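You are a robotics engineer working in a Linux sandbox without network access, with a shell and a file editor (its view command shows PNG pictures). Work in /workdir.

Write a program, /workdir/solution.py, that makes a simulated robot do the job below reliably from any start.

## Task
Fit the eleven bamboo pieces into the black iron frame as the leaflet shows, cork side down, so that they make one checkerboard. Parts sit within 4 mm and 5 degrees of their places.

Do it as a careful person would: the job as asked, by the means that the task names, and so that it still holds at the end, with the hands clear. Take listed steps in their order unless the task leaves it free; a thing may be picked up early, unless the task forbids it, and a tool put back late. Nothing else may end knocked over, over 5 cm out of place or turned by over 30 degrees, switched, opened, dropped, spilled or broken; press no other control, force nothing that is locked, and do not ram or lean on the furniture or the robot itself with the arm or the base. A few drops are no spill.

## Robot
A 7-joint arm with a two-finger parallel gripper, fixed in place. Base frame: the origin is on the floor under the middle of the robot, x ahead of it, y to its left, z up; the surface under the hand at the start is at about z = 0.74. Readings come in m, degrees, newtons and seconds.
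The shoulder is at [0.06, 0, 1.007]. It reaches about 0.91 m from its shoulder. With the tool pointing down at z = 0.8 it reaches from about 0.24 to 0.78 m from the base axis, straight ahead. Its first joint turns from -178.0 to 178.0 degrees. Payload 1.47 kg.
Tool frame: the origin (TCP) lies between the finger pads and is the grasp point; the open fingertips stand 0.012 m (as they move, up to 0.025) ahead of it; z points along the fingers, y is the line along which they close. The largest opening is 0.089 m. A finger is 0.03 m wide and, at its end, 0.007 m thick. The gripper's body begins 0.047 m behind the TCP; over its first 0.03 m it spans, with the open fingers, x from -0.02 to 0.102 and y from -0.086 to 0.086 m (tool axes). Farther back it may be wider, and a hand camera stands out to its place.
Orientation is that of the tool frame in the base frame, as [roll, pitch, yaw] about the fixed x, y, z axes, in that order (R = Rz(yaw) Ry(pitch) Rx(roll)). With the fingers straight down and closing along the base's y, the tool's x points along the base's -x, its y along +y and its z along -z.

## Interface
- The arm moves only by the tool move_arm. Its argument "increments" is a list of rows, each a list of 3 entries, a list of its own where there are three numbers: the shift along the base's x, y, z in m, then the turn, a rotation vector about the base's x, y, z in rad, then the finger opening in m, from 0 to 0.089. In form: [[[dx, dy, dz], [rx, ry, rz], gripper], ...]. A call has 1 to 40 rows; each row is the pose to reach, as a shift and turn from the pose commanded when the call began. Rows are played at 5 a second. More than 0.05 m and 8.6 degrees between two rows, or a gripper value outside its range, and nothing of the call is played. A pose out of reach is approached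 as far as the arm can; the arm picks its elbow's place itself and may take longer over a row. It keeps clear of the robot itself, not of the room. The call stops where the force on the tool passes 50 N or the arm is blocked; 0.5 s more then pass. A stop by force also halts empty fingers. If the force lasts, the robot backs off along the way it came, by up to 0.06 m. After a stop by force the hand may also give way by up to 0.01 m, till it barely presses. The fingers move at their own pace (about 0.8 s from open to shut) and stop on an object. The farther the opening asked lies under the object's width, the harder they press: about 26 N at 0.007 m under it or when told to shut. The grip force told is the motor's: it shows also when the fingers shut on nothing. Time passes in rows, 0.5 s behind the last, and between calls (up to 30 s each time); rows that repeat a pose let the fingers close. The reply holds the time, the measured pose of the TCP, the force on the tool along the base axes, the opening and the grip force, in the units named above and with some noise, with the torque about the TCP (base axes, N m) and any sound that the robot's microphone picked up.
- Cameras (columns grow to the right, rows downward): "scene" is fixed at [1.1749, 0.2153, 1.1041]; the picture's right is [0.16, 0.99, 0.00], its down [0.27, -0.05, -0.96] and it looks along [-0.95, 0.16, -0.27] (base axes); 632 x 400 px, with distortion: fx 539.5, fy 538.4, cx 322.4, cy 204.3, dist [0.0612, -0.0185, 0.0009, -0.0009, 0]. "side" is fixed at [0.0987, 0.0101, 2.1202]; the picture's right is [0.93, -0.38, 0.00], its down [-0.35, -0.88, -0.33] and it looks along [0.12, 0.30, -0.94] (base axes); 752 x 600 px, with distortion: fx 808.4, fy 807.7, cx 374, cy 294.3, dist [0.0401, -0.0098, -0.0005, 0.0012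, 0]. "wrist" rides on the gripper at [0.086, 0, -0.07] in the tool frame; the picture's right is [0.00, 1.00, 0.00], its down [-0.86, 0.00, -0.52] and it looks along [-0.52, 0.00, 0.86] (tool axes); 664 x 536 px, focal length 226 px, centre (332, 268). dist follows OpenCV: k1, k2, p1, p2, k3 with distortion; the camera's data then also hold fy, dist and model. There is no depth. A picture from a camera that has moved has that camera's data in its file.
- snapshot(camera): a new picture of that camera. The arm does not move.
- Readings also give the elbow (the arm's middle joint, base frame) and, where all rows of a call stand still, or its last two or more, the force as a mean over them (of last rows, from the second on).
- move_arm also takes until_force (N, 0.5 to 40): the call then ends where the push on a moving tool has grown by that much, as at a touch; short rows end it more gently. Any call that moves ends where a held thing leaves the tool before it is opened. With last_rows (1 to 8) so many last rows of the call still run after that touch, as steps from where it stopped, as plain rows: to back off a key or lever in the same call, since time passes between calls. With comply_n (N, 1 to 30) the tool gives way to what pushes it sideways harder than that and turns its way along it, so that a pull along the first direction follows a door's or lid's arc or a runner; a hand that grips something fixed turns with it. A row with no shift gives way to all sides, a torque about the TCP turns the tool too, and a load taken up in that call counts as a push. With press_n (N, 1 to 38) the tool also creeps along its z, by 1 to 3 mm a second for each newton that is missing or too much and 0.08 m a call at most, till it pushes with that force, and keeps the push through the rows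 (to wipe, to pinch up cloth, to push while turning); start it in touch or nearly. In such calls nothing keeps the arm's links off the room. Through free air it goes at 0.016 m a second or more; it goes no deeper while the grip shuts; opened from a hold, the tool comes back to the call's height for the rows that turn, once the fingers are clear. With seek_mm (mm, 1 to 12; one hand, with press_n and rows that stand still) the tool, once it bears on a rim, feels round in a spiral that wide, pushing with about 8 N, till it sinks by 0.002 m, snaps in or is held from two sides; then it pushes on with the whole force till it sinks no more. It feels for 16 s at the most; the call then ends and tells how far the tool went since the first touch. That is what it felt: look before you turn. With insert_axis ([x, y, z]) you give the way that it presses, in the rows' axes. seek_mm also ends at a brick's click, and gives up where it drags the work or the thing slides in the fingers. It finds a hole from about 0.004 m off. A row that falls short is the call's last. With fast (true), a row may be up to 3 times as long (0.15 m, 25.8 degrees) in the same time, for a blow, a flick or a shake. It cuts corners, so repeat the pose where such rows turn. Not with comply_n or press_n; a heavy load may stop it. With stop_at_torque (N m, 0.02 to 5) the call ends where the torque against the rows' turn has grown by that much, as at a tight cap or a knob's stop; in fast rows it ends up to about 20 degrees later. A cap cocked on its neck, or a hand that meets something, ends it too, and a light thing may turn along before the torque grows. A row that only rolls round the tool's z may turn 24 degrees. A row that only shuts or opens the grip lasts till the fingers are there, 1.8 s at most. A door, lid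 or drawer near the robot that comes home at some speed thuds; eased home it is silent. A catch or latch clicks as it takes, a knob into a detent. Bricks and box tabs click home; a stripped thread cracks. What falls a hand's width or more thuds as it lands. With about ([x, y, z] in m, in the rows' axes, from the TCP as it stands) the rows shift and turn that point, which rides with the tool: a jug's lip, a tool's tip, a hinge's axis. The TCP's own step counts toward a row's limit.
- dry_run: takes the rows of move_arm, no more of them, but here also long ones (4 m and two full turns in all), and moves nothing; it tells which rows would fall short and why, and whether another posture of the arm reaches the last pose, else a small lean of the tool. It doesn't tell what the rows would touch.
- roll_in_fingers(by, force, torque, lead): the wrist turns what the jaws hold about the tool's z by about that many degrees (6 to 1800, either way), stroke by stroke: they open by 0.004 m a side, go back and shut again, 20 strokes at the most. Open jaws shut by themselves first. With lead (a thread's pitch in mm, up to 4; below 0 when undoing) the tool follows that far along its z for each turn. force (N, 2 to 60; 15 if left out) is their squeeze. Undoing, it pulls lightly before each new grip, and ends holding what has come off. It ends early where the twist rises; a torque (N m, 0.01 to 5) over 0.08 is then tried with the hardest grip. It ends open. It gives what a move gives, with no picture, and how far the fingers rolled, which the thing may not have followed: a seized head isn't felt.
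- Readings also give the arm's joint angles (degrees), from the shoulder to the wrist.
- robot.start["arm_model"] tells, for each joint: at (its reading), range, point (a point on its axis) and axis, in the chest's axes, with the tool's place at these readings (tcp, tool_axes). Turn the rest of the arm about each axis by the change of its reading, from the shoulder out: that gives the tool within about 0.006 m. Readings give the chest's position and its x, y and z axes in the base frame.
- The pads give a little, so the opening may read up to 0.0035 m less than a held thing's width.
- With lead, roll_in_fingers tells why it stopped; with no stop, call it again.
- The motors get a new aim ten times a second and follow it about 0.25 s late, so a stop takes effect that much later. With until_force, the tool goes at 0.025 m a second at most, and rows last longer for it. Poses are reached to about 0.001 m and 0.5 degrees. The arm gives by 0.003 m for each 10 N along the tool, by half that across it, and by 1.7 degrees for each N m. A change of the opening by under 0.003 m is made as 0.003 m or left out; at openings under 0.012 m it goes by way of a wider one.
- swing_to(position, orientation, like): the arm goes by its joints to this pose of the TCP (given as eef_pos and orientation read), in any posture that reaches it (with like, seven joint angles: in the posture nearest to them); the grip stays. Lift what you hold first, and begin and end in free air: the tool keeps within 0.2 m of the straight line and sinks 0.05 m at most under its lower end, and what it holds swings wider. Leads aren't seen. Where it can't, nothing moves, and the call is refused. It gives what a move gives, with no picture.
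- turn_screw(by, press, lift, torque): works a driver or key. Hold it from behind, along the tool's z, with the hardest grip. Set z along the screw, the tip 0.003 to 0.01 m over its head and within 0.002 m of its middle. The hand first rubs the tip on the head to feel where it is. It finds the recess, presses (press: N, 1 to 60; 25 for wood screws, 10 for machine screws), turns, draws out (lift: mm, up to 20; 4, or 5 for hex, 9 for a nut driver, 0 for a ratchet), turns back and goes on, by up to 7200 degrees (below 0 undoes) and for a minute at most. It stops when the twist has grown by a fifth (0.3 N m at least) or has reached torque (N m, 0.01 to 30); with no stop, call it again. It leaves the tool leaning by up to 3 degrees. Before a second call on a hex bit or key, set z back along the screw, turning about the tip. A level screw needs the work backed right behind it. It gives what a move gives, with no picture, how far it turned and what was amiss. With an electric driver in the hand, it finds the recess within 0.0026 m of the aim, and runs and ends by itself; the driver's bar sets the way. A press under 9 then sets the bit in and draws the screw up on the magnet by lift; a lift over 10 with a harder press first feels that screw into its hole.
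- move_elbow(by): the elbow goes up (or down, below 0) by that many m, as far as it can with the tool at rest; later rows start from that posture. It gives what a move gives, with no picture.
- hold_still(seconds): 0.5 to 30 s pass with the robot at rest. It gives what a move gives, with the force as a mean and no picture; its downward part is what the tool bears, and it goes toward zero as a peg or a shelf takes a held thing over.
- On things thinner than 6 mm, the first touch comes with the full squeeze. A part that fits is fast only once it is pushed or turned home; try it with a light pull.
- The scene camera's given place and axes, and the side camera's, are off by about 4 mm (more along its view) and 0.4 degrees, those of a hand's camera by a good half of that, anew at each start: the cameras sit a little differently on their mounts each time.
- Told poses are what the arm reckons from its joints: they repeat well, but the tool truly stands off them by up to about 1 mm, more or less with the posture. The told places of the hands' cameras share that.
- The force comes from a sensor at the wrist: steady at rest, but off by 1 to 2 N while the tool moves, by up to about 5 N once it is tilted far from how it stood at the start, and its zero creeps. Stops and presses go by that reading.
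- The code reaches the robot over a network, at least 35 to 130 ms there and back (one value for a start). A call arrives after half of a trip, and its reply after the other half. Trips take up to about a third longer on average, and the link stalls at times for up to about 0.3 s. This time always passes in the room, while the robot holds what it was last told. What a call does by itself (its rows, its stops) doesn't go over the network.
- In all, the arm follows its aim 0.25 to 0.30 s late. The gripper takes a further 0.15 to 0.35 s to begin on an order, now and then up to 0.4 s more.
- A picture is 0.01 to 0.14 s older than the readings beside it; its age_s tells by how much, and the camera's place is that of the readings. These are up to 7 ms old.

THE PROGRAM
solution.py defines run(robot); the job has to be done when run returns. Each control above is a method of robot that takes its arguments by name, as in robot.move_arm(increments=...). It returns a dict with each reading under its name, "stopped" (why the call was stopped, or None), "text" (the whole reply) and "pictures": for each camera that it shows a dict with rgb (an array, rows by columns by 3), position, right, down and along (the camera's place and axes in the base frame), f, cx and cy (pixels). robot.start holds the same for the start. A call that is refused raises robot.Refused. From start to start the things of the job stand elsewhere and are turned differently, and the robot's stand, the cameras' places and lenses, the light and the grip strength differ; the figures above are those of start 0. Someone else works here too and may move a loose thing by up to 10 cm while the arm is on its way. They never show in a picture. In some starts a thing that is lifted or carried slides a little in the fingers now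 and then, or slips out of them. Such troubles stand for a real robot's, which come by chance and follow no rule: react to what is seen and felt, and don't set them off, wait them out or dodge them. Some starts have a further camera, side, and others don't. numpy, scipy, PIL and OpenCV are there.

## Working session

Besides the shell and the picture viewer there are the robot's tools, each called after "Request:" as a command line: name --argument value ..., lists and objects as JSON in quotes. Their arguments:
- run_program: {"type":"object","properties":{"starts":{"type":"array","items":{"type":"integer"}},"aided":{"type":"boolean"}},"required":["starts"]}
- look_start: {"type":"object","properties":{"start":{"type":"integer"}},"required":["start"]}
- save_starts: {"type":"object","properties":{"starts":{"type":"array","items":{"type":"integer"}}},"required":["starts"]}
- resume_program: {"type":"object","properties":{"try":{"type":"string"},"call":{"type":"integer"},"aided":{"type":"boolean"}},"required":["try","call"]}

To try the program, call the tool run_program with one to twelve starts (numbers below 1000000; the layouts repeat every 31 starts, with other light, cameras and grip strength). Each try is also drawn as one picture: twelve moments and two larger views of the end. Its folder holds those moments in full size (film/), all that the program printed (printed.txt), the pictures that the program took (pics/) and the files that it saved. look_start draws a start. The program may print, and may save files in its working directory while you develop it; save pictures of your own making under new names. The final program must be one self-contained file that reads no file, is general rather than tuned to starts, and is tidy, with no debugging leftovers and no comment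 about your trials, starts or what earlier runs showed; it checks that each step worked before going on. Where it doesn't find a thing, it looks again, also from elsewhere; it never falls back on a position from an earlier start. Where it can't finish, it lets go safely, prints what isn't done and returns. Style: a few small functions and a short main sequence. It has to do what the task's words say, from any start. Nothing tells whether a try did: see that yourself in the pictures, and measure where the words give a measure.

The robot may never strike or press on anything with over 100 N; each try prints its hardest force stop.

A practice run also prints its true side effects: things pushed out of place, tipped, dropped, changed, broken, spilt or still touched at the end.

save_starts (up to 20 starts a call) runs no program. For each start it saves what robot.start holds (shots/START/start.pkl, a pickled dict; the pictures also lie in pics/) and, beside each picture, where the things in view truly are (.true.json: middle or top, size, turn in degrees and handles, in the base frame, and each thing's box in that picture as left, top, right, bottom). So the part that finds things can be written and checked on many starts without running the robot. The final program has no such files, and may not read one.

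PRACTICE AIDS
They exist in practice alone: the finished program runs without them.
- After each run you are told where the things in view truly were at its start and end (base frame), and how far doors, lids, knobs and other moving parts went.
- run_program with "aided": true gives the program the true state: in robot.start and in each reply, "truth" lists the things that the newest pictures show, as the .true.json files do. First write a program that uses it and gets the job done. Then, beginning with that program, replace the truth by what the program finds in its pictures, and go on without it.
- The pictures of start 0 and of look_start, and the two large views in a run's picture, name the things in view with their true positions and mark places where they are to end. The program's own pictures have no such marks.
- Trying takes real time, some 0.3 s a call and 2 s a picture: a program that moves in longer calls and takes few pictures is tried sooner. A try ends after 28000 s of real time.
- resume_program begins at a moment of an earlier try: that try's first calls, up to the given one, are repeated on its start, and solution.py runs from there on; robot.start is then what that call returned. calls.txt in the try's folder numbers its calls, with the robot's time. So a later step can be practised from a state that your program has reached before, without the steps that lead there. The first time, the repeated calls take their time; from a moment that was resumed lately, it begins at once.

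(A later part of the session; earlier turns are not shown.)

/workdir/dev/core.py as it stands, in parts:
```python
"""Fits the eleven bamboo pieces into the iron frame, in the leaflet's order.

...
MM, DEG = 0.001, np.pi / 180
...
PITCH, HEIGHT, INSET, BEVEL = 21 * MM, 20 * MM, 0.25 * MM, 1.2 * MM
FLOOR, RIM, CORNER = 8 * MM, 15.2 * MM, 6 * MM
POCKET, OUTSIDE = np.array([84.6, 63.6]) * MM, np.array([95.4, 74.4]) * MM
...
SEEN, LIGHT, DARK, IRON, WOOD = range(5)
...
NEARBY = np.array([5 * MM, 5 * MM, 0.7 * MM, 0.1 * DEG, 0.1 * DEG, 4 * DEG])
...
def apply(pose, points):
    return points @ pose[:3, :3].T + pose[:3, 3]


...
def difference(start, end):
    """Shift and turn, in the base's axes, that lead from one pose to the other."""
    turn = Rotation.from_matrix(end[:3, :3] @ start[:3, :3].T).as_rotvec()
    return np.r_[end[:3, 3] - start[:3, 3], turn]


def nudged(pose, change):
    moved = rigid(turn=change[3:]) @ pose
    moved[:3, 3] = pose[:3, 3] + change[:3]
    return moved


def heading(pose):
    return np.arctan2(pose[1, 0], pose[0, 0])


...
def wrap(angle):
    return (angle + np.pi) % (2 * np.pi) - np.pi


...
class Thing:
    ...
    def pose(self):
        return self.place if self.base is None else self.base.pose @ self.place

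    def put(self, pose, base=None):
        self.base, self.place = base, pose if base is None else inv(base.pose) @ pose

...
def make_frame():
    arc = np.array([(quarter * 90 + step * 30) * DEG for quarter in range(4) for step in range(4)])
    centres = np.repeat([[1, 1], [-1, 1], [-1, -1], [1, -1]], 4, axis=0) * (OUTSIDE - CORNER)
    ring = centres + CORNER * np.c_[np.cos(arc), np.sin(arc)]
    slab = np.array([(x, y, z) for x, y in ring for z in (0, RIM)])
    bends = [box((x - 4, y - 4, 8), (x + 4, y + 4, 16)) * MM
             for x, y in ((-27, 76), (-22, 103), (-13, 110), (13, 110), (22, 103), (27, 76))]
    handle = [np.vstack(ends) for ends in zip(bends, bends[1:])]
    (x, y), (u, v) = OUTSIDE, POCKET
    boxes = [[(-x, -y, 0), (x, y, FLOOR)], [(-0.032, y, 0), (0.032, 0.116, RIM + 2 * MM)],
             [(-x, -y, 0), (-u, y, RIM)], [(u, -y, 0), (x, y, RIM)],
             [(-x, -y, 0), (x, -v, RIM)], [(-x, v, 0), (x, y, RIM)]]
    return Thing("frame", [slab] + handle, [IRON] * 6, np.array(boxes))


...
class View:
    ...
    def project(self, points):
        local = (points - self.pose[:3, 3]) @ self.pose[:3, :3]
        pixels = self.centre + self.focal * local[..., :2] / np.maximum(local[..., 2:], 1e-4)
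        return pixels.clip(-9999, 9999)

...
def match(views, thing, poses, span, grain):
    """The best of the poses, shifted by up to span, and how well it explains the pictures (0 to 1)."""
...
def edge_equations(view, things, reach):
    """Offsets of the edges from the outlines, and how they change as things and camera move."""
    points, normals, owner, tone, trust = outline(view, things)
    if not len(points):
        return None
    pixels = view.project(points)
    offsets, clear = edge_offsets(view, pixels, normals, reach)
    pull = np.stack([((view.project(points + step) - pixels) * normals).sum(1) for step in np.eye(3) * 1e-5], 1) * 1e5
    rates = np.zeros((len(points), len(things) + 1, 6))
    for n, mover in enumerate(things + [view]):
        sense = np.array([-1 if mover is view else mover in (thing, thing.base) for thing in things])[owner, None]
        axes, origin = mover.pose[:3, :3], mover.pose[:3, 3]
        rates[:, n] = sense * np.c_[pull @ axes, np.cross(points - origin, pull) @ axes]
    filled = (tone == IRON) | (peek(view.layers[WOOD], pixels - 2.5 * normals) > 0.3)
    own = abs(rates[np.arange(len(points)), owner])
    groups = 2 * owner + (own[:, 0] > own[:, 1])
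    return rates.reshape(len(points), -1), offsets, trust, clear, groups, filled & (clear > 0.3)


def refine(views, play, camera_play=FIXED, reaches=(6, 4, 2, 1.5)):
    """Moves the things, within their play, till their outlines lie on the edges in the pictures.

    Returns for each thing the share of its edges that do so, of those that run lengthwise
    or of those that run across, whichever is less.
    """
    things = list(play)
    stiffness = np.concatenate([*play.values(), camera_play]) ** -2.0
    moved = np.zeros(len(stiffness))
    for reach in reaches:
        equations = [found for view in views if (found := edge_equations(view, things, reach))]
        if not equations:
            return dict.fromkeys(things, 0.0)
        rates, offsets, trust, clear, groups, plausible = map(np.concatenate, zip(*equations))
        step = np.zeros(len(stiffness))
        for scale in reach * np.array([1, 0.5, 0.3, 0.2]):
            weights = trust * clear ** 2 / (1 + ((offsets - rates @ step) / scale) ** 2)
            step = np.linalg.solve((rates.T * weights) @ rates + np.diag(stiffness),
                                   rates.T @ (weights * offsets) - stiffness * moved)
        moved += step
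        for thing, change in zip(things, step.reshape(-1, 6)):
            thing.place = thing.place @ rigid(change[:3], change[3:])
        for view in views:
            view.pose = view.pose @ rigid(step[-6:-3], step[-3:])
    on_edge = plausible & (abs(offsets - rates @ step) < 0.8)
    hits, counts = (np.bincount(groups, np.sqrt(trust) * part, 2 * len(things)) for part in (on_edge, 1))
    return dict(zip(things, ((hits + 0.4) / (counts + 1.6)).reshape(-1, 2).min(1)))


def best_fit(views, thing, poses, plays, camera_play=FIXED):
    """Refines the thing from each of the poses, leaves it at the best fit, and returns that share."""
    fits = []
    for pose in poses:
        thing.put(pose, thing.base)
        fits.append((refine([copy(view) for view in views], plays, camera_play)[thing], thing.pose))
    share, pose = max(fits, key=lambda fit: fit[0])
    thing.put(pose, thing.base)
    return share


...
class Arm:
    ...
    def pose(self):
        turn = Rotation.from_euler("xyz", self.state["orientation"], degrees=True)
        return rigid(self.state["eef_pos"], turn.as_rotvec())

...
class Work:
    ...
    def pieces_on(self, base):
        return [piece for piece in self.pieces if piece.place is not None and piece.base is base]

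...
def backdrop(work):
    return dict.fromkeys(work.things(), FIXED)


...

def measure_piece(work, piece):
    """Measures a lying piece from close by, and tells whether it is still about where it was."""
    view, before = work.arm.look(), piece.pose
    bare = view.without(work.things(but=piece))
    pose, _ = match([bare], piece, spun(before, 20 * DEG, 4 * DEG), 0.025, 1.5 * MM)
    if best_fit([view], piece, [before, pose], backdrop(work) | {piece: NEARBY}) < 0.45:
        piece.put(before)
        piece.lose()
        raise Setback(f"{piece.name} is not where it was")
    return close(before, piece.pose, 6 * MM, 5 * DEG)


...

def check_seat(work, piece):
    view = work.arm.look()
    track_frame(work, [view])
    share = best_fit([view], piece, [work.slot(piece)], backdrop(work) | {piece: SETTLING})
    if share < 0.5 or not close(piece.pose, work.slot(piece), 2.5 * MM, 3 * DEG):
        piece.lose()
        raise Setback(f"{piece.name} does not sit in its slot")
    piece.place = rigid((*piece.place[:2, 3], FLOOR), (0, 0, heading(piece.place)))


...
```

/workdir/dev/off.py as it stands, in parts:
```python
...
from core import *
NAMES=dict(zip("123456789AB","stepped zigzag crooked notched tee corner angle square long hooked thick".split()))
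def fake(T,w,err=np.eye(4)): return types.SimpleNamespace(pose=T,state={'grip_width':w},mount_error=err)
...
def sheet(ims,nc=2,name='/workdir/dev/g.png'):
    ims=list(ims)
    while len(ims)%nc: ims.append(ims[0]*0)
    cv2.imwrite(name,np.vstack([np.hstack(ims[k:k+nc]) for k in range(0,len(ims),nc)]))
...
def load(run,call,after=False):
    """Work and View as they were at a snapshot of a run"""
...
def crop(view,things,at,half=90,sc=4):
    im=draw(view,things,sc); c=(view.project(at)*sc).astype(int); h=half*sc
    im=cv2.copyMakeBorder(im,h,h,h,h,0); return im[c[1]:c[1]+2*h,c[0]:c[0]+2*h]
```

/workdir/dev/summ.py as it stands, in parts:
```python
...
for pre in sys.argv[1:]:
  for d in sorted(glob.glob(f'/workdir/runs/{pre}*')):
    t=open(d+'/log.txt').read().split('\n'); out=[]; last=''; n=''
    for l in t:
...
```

View /workdir/dev/g.png

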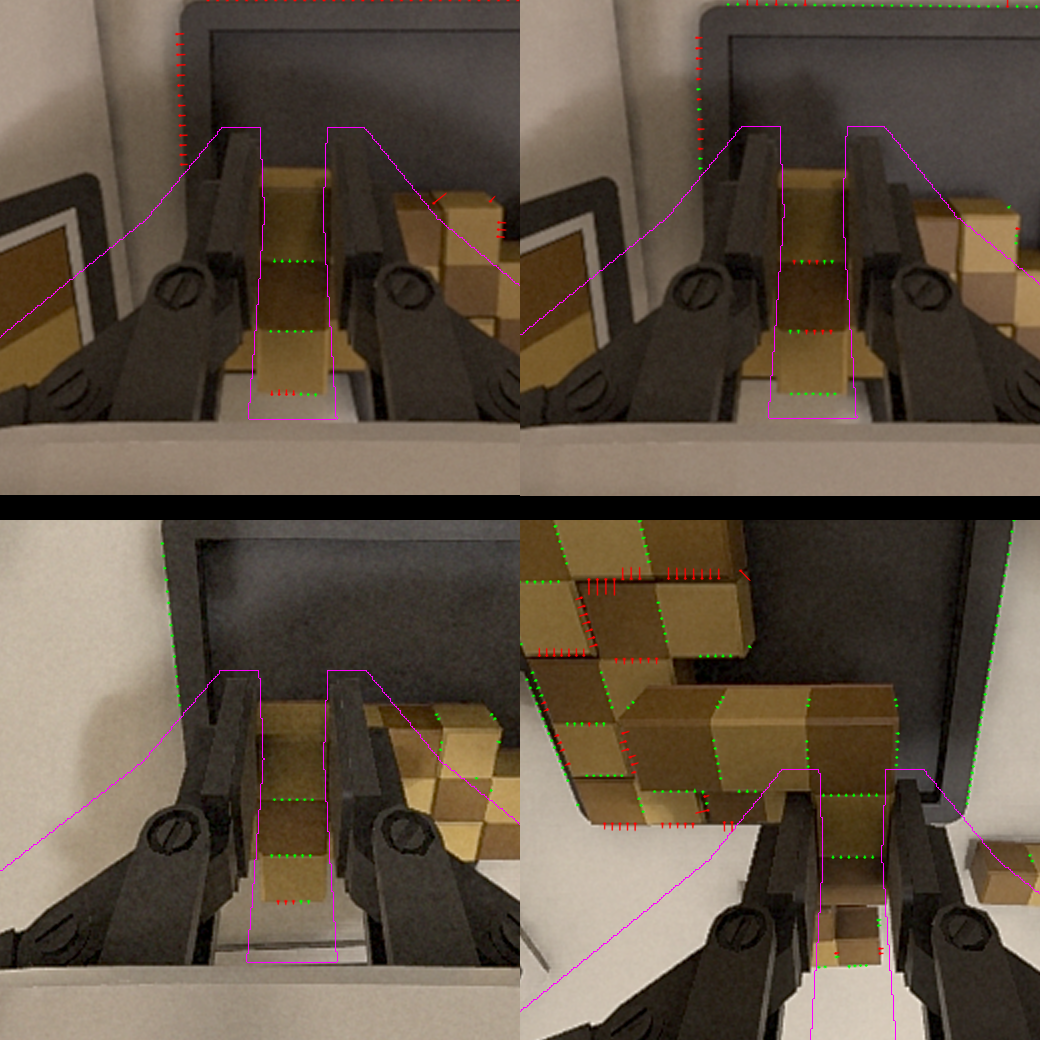

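```bash
cd /workdir/dev; cp core.py core_v3.py; python - <<'E'
s=open('core.py').read()
s=s.replace("for z in (0, RIM)])","for z in (FEET, RIM)])").replace("FLOOR, RIM, CORNER = 8 * MM, 15.2 * MM, 6 * MM","FEET, FLOOR, RIM, CORNER = 3.2 * MM, 8 * MM, 15.2 * MM, 6 * MM")
old=s[s.index("    own = abs(rates[np.arange(len(points)), owner])"):s.index("def refine(")]
new='''    return rates, offsets, trust, clear, filled & (clear > 0.3)


def edge_share(rates, weights, on_edge):
    """The share of a thing's edges that lie right: of all, or of those that run one way, if that is less."""
    ways = abs(rates[:, 0]) > abs(rates[:, 1])
    hits, counts = (np.bincount(ways, weights * rates.any(1) * part, 2) for part in (on_edge, 1))
    return min(hits.sum() / (counts.sum() + 2), *(hits + 2) / (counts + 2))


'''
s=s.replace(old,new)
s=s.replace('''
    Returns for each thing the share of its edges that do so, of those that run lengthwise
    or of those that run across, whichever is less.
''','''
    Returns for each thing the share of its edges that do so, with those of the things on it.
''')
s=s.replace('''        rates, offsets, trust, clear, groups, plausible = map(np.concatenate, zip(*equations))
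        step = np.zeros(len(stiffness))
''','''        by_thing, offsets, trust, clear, plausible = map(np.concatenate, zip(*equations))
        rates, step = by_thing.reshape(len(offsets), -1), np.zeros(len(stiffness))
''')
old=s[s.index("    hits, counts = (np.bincount(groups"):s.index("def best_fit(")]
s=s.replace(old,'''    return {thing: edge_share(by_thing[:, n], np.sqrt(trust), on_edge) for n, thing in enumerate(things)}


''')
open('core.py','w').write(s)
E
cat > t17.py <<'E'
"""right / wrong shares on logged snapshots"""
from off import *
import re,sys,collections
rng=np.random.default_rng(0)
NM="stepped zigzag crooked notched tee corner angle square long hooked thick".split()
def tr(w,t): return w.truth.get("iron frame" if t.name=="frame" else NM[int(t.name.split()[1])-1]+" bamboo piece")
def terr(w,t):
    q=tr(w,t); c=apply(t.pose,np.array([0,.022,.009]) if t.name=="frame" else np.array([0,0,.01]))
    return norm(c-q['centre'])/MM, abs(wrap(2*(heading(t.pose)-q['yaw']*DEG))/2/DEG)
R=collections.defaultdict(list)
for pre in sys.argv[1:]:
 for d in sorted(glob.glob(f'/workdir/runs/{pre}*')):
  run=d.split('/')[-1]; ctx=''; kinds={}
  for l in open(d+'/log.txt'):
    if l.startswith(' > '): ctx=l[3:].strip()
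    if l.startswith('! next'): ctx='x'
    m=re.match(r'  #(\d+) snapshot',l)
    if m: kinds[int(m[1])]=ctx
  for call,kind in kinds.items():
    if kind not in('insert','check_seat','measure_piece'): continue
    w,v=load(run,call); jobs=[]
    if kind=='insert':
        for p in w.pieces_on(w.arm):
            c=abs(p.place[1,:3]); jobs.append(('held',p,np.r_[3*MM-2*MM*c,.2*DEG+3*DEG*c]))
    if kind!='measure_piece': jobs.append(('frame',w.frame,NEARBY))
    else:
        ps=w.pieces_on(None)
        if ps: jobs.append(('lying',min(ps,key=lambda p:norm(p.pose[:3,3]-w.arm.pose[:3,3])),NEARBY))
    for name,t,play in jobs:
        p0=t.pose; plays=backdrop(w)|{t:play}
        s=best_fit([v],t,[p0],plays); e=terr(w,t); right=t.pose
        ok=e[0]<2.2 and e[1]<2
        R[name,'right' if ok else 'off'].append((round(s,2),run,call,np.round(e,1).tolist()))
        if ok:
          for k in range(4):
            if name=='held':
                h=w.arm.pose; q=nudged(right,np.r_[rng.uniform(-.004,.004)*h[:3,0]+(0,0,rng.uniform(.004,.011)),rng.normal(0,3*DEG)*h[:3,1]])
            else:
                a=rng.uniform(0,7); r=rng.choice([.006,.012,.03,.042,.06]); q=nudged(right,(r*np.cos(a),r*np.sin(a),0,0,0,rng.normal(0,4*DEG)*(k%2)))
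            s=best_fit([v],t,[q],plays); dd=difference(right,t.pose)
            if norm(dd[:2])>2*MM: R[name,'wrong'].append((round(s,2),run,call,np.round(dd/np.array([MM]*3+[DEG]*3),1).tolist()))
        t.put(right if ok else p0,t.base)
for k in sorted(R):
    a=sorted(R[k]); x=np.array([r[0] for r in a]); print(k,len(a),np.percentile(x,[0,2,10,50,90,98,100]).round(2))
    for r in (a[:5] if k[1]=='right' else a[-6:]): print('    ',*r)
E
time python t17.py 011 012
```

```text
('frame', 'right') 109 [0.7  0.74 0.83 0.9  0.97 0.98 0.98]
     0.7 012_start12 57 [0.6, 0.3]
     0.71 012_start9 87 [0.8, 0.4]
     0.74 012_start26 157 [0.9, 0.2]
     0.77 012_start15 52 [0.4, 0.1]
     0.78 012_start26 145 [0.6, 0.3]
('frame', 'wrong') 386 [0.01 0.02 0.04 0.13 0.33 0.49 0.94]
     0.54 012_start9 96 [-23.1, 19.7, 0.1, -0.0, 0.0, -3.2]
     0.55 012_start20 19 [3.6, 11.6, 1.7, -0.0, 0.0, 0.0]
     0.64 012_start1 110 [-1.6, -19.5, 0.2, 0.0, 0.0, -0.3]
     0.75 012_start15 107 [-10.6, 0.9, 0.1, -0.0, 0.0, 0.1]
     0.76 012_start26 19 [-9.6, -0.5, -0.8, -0.0, -0.0, -0.1]
     0.94 012_start9 96 [-11.7, -0.4, -0.1, 0.0, -0.0, -0.1]
('held', 'off') 3 [0.69 0.69 0.7  0.74 0.88 0.9  0.91]
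     0.69 012_start9 185 [3.7, 0.3]
     0.74 012_start9 252 [6.4, 0.4]
     0.91 012_start26 117 [4.9, 0.0]
('held', 'right') 70 [0.76 0.79 0.88 0.94 0.96 0.97 0.97]
     0.76 012_start26 209 [1.3, 0.6]
     0.77 012_start1 96 [0.6, 1.0]
     0.83 012_start9 163 [0.4, 0.3]
     0.86 012_start26 19 [0.5, 0.1]
     0.87 012_start20 19 [0.6, 0.8]
('held', 'wrong') 115 [0.   0.   0.08 0.28 0.88 0.92 0.93]
     0.91 012_start15 123 [4.9, -0.4, 6.2, -0.3, -3.5, -0.0]
     0.92 012_start12 20 [-0.1, 2.5, 2.1, 1.1, 0.0, -0.0]
     0.92 012_start26 165 [-0.3, -4.0, 1.9, -1.0, 0.1, -0.0]
     0.92 012_start9 38 [-0.1, 2.3, 2.0, 1.2, 0.0, -0.0]
     0.93 012_start12 165 [2.8, 0.5, 2.4, 0.0, -1.5, 0.0]
     0.93 012_start12 268 [2.1, 0.3, 1.7, 0.0, -1.0, 0.0]
('lying', 'off') 8 [0.   0.01 0.05 0.11 0.31 0.45 0.49]
     0.08 011_start20 222 [581.2, 45.0]
     0.1 011_start20 146 [583.5, 45.2]
     0.12 011_start20 166 [580.8, 44.6]
     0.17 011_start20 106 [581.9, 46.3]
     0.23 011_start12 219 [27.5, 0.4]
     0.49 011_start9 45 [8.5, 1.6]
('lying', 'right') 149 [0.69 0.8  0.86 0.93 0.96 0.97 0.97]
     0.69 011_start0 153 [0.8, 0.6]
     0.78 011_start1 77 [0.4, 0.4]
     0.8 011_start9 64 [0.5, 0.4]
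     0.8 012_start26 13 [0.6, 0.0]
     0.83 011_start0 77 [0.8, 0.3]
('lying', 'wrong') 489 [0.   0.   0.   0.06 0.22 0.46 0.64]
     0.53 011_start20 27 [-39.9, 26.9, 0.1, -0.0, -0.0, -0.5]
     0.53 011_start9 30 [-29.2, 5.5, 0.0, 0.0, -0.0, -0.3]
     0.54 012_start20 521 [28.0, -52.2, -0.0, -0.0, -0.0, -0.2]
     0.59 012_start26 225 [17.4, 8.5, -0.2, -0.0, 0.0, -0.6]
     0.61 011_start1 144 [4.1, 20.7, -0.1, 0.0, -0.0, 0.1]
     0.64 011_start9 64 [18.7, -22.8, 0.0, 0.0, -0.0, -0.5]
real	1m38.660s
user	3m4.041s
sys	0m0.382s
```

```bash
cd /workdir/dev; grep -h "n36" ../runs/012*/log.txt | cut -c1-170; grep -h -A2 "#252 snap\|#185 snap" ../runs/012_start9/log.txt | cut -c1-170; grep -h "STOP\|row 14: the force\|force on the tool" ../runs/012_start1/log.txt | head -3 | cut -c1-330
```

```text
    fit piece 5 n36 0.75 moved [0.40 0.26 0.35 | 0.00 -0.19 0.02]  vs truth [-0.1 -0.1  0.5] yaw -1.0 tilt 0 mytilt 0
    fit piece 5 n36 0.25 moved [0.22 -0.02 0.14 | -0.00 0.01 -0.00]  vs truth [-0.3 -0.7 -0.6] yaw 0.8 tilt 0 mytilt 0
    fit piece 5 n36 0.46 moved [-6.20 0.49 -7.60 | 0.33 4.01 0.01]  vs truth [-5.1  0.1 -8.2] yaw 0.2 tilt 0 mytilt 4
    fit piece 5 n36 0.25 moved [-0.25 0.02 0.51 | 0.03 0.35 -0.00]  vs truth [-0.3 -0.4  0.2] yaw -0.1 tilt 1 mytilt 0
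    fit piece 5 n36 0.46 moved [0.07 1.07 -6.25 | -9.19 0.56 -0.02]  vs truth [-0.2  2.1 -6.5] yaw -0.5 tilt 0 mytilt 10
    fit piece 5 n36 0.66 moved [-0.04 4.23 -3.54 | 2.78 -0.18 0.03]  vs truth [-0.1  3.7 -3. ] yaw 0.4 tilt 0 mytilt 3
    fit piece 5 n36 0.71 moved [-0.20 2.08 -1.43 | 1.25 -0.09 -0.00]  vs truth [-0.5  4.9 -4.9] yaw -0.0 tilt 3 mytilt 1
    fit piece 5 n36 0.82 moved [-0.06 -7.01 -9.92 | -1.46 -0.07 0.00]  vs truth [ 0.2 -6.1 -7.3] yaw 0.3 tilt 3 mytilt 2
    fit piece 7 n36 0.58 moved [-2.98 -0.08 -10.68 | -0.03 0.77 -0.00]  vs truth [-2.1 -0.  -7.6] yaw 0.4 tilt 5 mytilt 1
  #185 snapshot
    fit piece 5 n1 0.67 moved [-0.13 -0.94 0.84 | 4.90 0.20 0.01]  vs truth [ 0.1 -1.2  3.5] yaw 0.3 tilt 3 mytilt 5
    fit piece 5 n36 0.82 moved [-0.06 -7.01 -9.92 | -1.46 -0.07 0.00]  vs truth [ 0.2 -6.1 -7.3] yaw 0.3 tilt 3 mytilt 2
--
  #252 snapshot
    fit piece 7 n1 0.25 moved [-1.08 -0.04 3.13 | 0.43 -10.45 0.02]  vs truth [-2.1 -0.1  6. ] yaw 0.4 tilt 5 mytilt 10
    fit piece 7 n36 0.58 moved [-2.98 -0.08 -10.68 | -0.03 0.77 -0.00]  vs truth [-2.1 -0.  -7.6] yaw 0.4 tilt 5 mytilt 1
  #116 move n19 {'until_force': 10} t219 pos [0.5329, 0.0357, 0.8013] ori [179.4, -15.8, 86.2] g20.4/20 F[-0.2, -0.1, -0.3] J[-16, 16, 15, 128, 20, 36, -103] stopped in row 14: the force on the tool changed by as much as was asked; the commanded pose now lies on the row's line, as far along as the tool got
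  #140 move n9 {'until_force': 3} t260 pos [0.4436, -0.161, 0.7729] ori [-179.9, -0.1, -112.0] g20.4/19 F[-0.2, -0.1, -0.1] J[-9, 12, -13, 140, 6, 28, 85] stopped in row 9: the force on the tool changed by as much as was asked; the commanded pose now lies on the row's line, as far along as the tool got
  #163 move n8 {'until_force': 3} t299 pos [0.4442, -0.1611, 0.7759] ori [-179.9, -0.5, -111.9] g20.4/22 F[-0.1, -0.3, 0.3] J[-3, 12, -19, 140, 7, 29, 84] stopped in row 8: the force on the tool changed by as much as was asked; the commanded pose now lies on the row's line, as far along as the tool got
```

```bash
cd /workdir/dev; grep -n "" ../runs/012_start1/log.txt | awk -F: '/#10[89] |#11[0-9] |#12[0-2] /{p=1} /#123 /{p=0} p' | cut -d: -f2- | sed 's/J\[[^]]*\]//' | cut -c1-200
```

```text
  #108 move n3  t205 pos [0.6201, -0.2145, 0.8195] ori [-179.7, -16.3, -27.7] g20.4/20 F[-0.2, 0.2, -0.4]  
 > insert
  #109 move n17  t210 pos [0.5323, 0.0351, 0.8187] ori [179.8, -16.0, 85.6] g20.4/20 F[-0.2, -0.1, -0.5]  
  #110 snapshot
    fit piece 6 n1 0.92 moved [0.65 -0.04 -0.11 | 0.75 -0.05 -0.01]  vs truth [ 0.4 -0.   0.2] yaw 0.5 tilt 0 mytilt 1
    fit frame n1 0.91 moved [0.86 -0.08 -0.12 | -0.02 -0.03 0.02]  vs truth [ 0.4 -0.3 -0.1] yaw -0.2 tilt 0 mytilt 0
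    seats 1:-0.3,-0.7,-0.3 2:-0.4,0.1,0.1 3:0.3,0.4,0.2 4:0.1,0.7,0.2 5:0.2,-0.0,0.6
  #111 move n3  t211 pos [0.5324, 0.0353, 0.8093] ori [179.6, -15.6, 85.9] g20.4/20 F[-0.2, 0.1, -0.5]  
  #112 move n3  t212 pos [0.5325, 0.0353, 0.8093] ori [179.6, -15.6, 85.9] g20.4/20 F[-0.3, 0.0, -0.4]  
  #113 move n3  t214 pos [0.5326, 0.0353, 0.8093] ori [179.6, -15.6, 85.9] g20.4/20 F[-0.4, 0.2, -0.5]  
  #114 move n3  t215 pos [0.5319, 0.0359, 0.8092] ori [179.6, -15.6, 85.9] g20.4/20 F[-0.1, 0.1, -0.3]  
  #115 move n3  t216 pos [0.5322, 0.0358, 0.8093] ori [179.6, -15.6, 85.9] g20.4/20 F[-0.3, 0.1, -0.5]  
  #116 move n19 {'until_force': 10} t219 pos [0.5329, 0.0357, 0.8013] ori [179.4, -15.8, 86.2] g20.4/20 F[-0.2, -0.1, -0.3]  stopped in row 14: the force on the tool changed by as much as was asked; t
  #117 move n1  t220 pos [0.5328, 0.035, 0.8204] ori [179.8, -15.5, 85.9] g20.4/20 F[-0.2, -0.1, -0.5]  
  #118 move n2  t221 pos [0.5313, 0.0359, 0.8203] ori [-179.9, -15.1, 85.9] g20.4/21 F[-0.3, 0.0, -0.6]  
  #119 snapshot
    fit piece 6 n1 0.91 moved [-0.25 0.08 -0.11 | 0.14 -0.01 -0.01]  vs truth [ 0.9  0.5 -0.8] yaw -0.1 tilt 1 mytilt 0
    fit frame n1 0.89 moved [-0.24 0.12 -0.07 | -0.00 -0.01 -0.14]  vs truth [ 0.2 -0.3 -0.1] yaw -0.4 tilt 0 mytilt 0
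    seats 1:-0.6,-0.0,-0.4 2:-0.2,-0.0,0.1 3:0.3,0.4,0.2 4:0.1,0.7,0.2 5:0.2,-0.2,0.7
  #120 move n3  t223 pos [0.5333, 0.036, 0.8088] ori [-179.8, -15.1, 85.7] g20.4/20 F[-0.2, 0.1, -0.2]  
  #121 move n3  t224 pos [0.5323, 0.0362, 0.8086] ori [-179.8, -15.1, 85.7] g20.4/19 F[-0.2, 0.0, -0.5]  
  #122 move n3  t225 pos [0.5325, 0.0361, 0.8085] ori [-179.8, -15.1, 85.7] g20.4/20 F[-0.2, 0.1, -0.3]  
```

```bash
cd /workdir/dev
grep -n "#13[89]\|#14[0-6]\|fit" ../runs/012_start15/log.txt | tail -12 | cut -c1-200; cat > t16.py <<'E'
from off import *
run='012_start15'
looks=pickle.load(open(f'/workdir/runs/{run}/looks.pkl','rb')); ims=[]
for call in sorted(looks)[-3:]:
    w,v=load(run,call); at=np.array(w.truth['tee bamboo piece']['centre']); print(w.truth['tee bamboo piece'])
    ims.append(crop(v,[],at,half=55,sc=4) if 0 else None)
    c=v.project(at).astype(int); im=np.uint8(v.rgb[:,:,::-1]); lay=np.uint8(255*np.dstack([v.layers[DARK],v.layers[LIGHT],0*v.layers[0]]))
    f=lambda im: cv2.resize(cv2.copyMakeBorder(im,50,50,50,50,0)[c[1]:c[1]+100,c[0]:c[0]+100],None,fx=3,fy=3,interpolation=cv2.INTER_CUBIC)
    ims[-1]=np.vstack([f(im),f(lay)])
sheet(ims,3)
E
python t16.py
```

```text
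208:    fit piece 5 n36 0.25 moved [-0.25 0.02 0.51 | 0.03 0.35 -0.00]  vs truth [-0.3 -0.4  0.2] yaw -0.1 tilt 1 mytilt 0
225:    fit piece 5 n2 0.90 moved [-0.34 0.99 0.03 | -0.00 -0.00 -0.19]  vs truth [0.7 0.7 0.1] yaw -0.1 tilt 0 mytilt 0
232:  #138 move n21  t287 pos [0.4317, 0.485, 0.8208] ori [-179.8, -24.3, 67.2] g11.7/0 F[-0.5, -0.1, -1.0] J[64, 27, -11, 115, 36, 17, -45] stopped in row 11: the held thing left the tool; the comman
236:  #139 move n3  t288 pos [0.4319, 0.4848, 0.8207] ori [-179.9, -24.3, 67.3] g19.5/0 F[-0.5, -0.3, -0.9] J[64, 27, -11, 115, 36, 17, -45] 
237:  #140 move n1  t289 pos [0.432, 0.4848, 0.8399] ori [-179.9, -24.3, 67.3] g19.5/0 F[-0.5, 0.0, -0.3] J[65, 25, -12, 115, 33, 20, -42] 
239:  #141 move n14  t293 pos [0.4335, 0.4131, 0.9201] ori [-179.8, 0.1, -22.2] g88.4/0 F[-0.3, 0.1, -0.5] J[88, 26, -47, 100, 21, 63, 56] 
240:  #142 snapshot
241:  #143 move n12  t296 pos [0.3656, 0.4054, 0.92] ori [180.0, 0.0, 52.9] g88.4/0 F[-0.1, -0.2, -0.9] J[87, 12, -36, 113, 8, 58, -6] 
242:  #144 snapshot
243:  #145 move n12  t299 pos [0.3544, 0.4729, 0.9198] ori [180.0, 0.1, 128.4] g88.4/0 F[-0.3, -0.1, -0.3] J[81, 21, -26, 100, 10, 61, -77] 
244:  #146 snapshot
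246:    fit piece 5 n4 0.71 moved [-1.80 -0.54 0.77 | 0.29 -1.21 -0.33]  vs truth [-0.8  0.4  0. ] yaw -6.3 tilt 90 mytilt 93
{'name': 'tee bamboo piece', 'centre': [0.412, 0.458, 0.761], 'size': [0.041, 0.062, 0.02], 'yaw': -180.0, 'tilt': 90, 'foot_top_z': [0.74, 0.781]}
{'name': 'tee bamboo piece', 'centre': [0.412, 0.458, 0.761], 'size': [0.041, 0.062, 0.02], 'yaw': -180.0, 'tilt': 90, 'foot_top_z': [0.74, 0.781]}
{'name': 'tee bamboo piece', 'centre': [0.412, 0.458, 0.761], 'size': [0.041, 0.062, 0.02], 'yaw': -180.0, 'tilt': 90, 'foot_top_z': [0.74, 0.781]}
```

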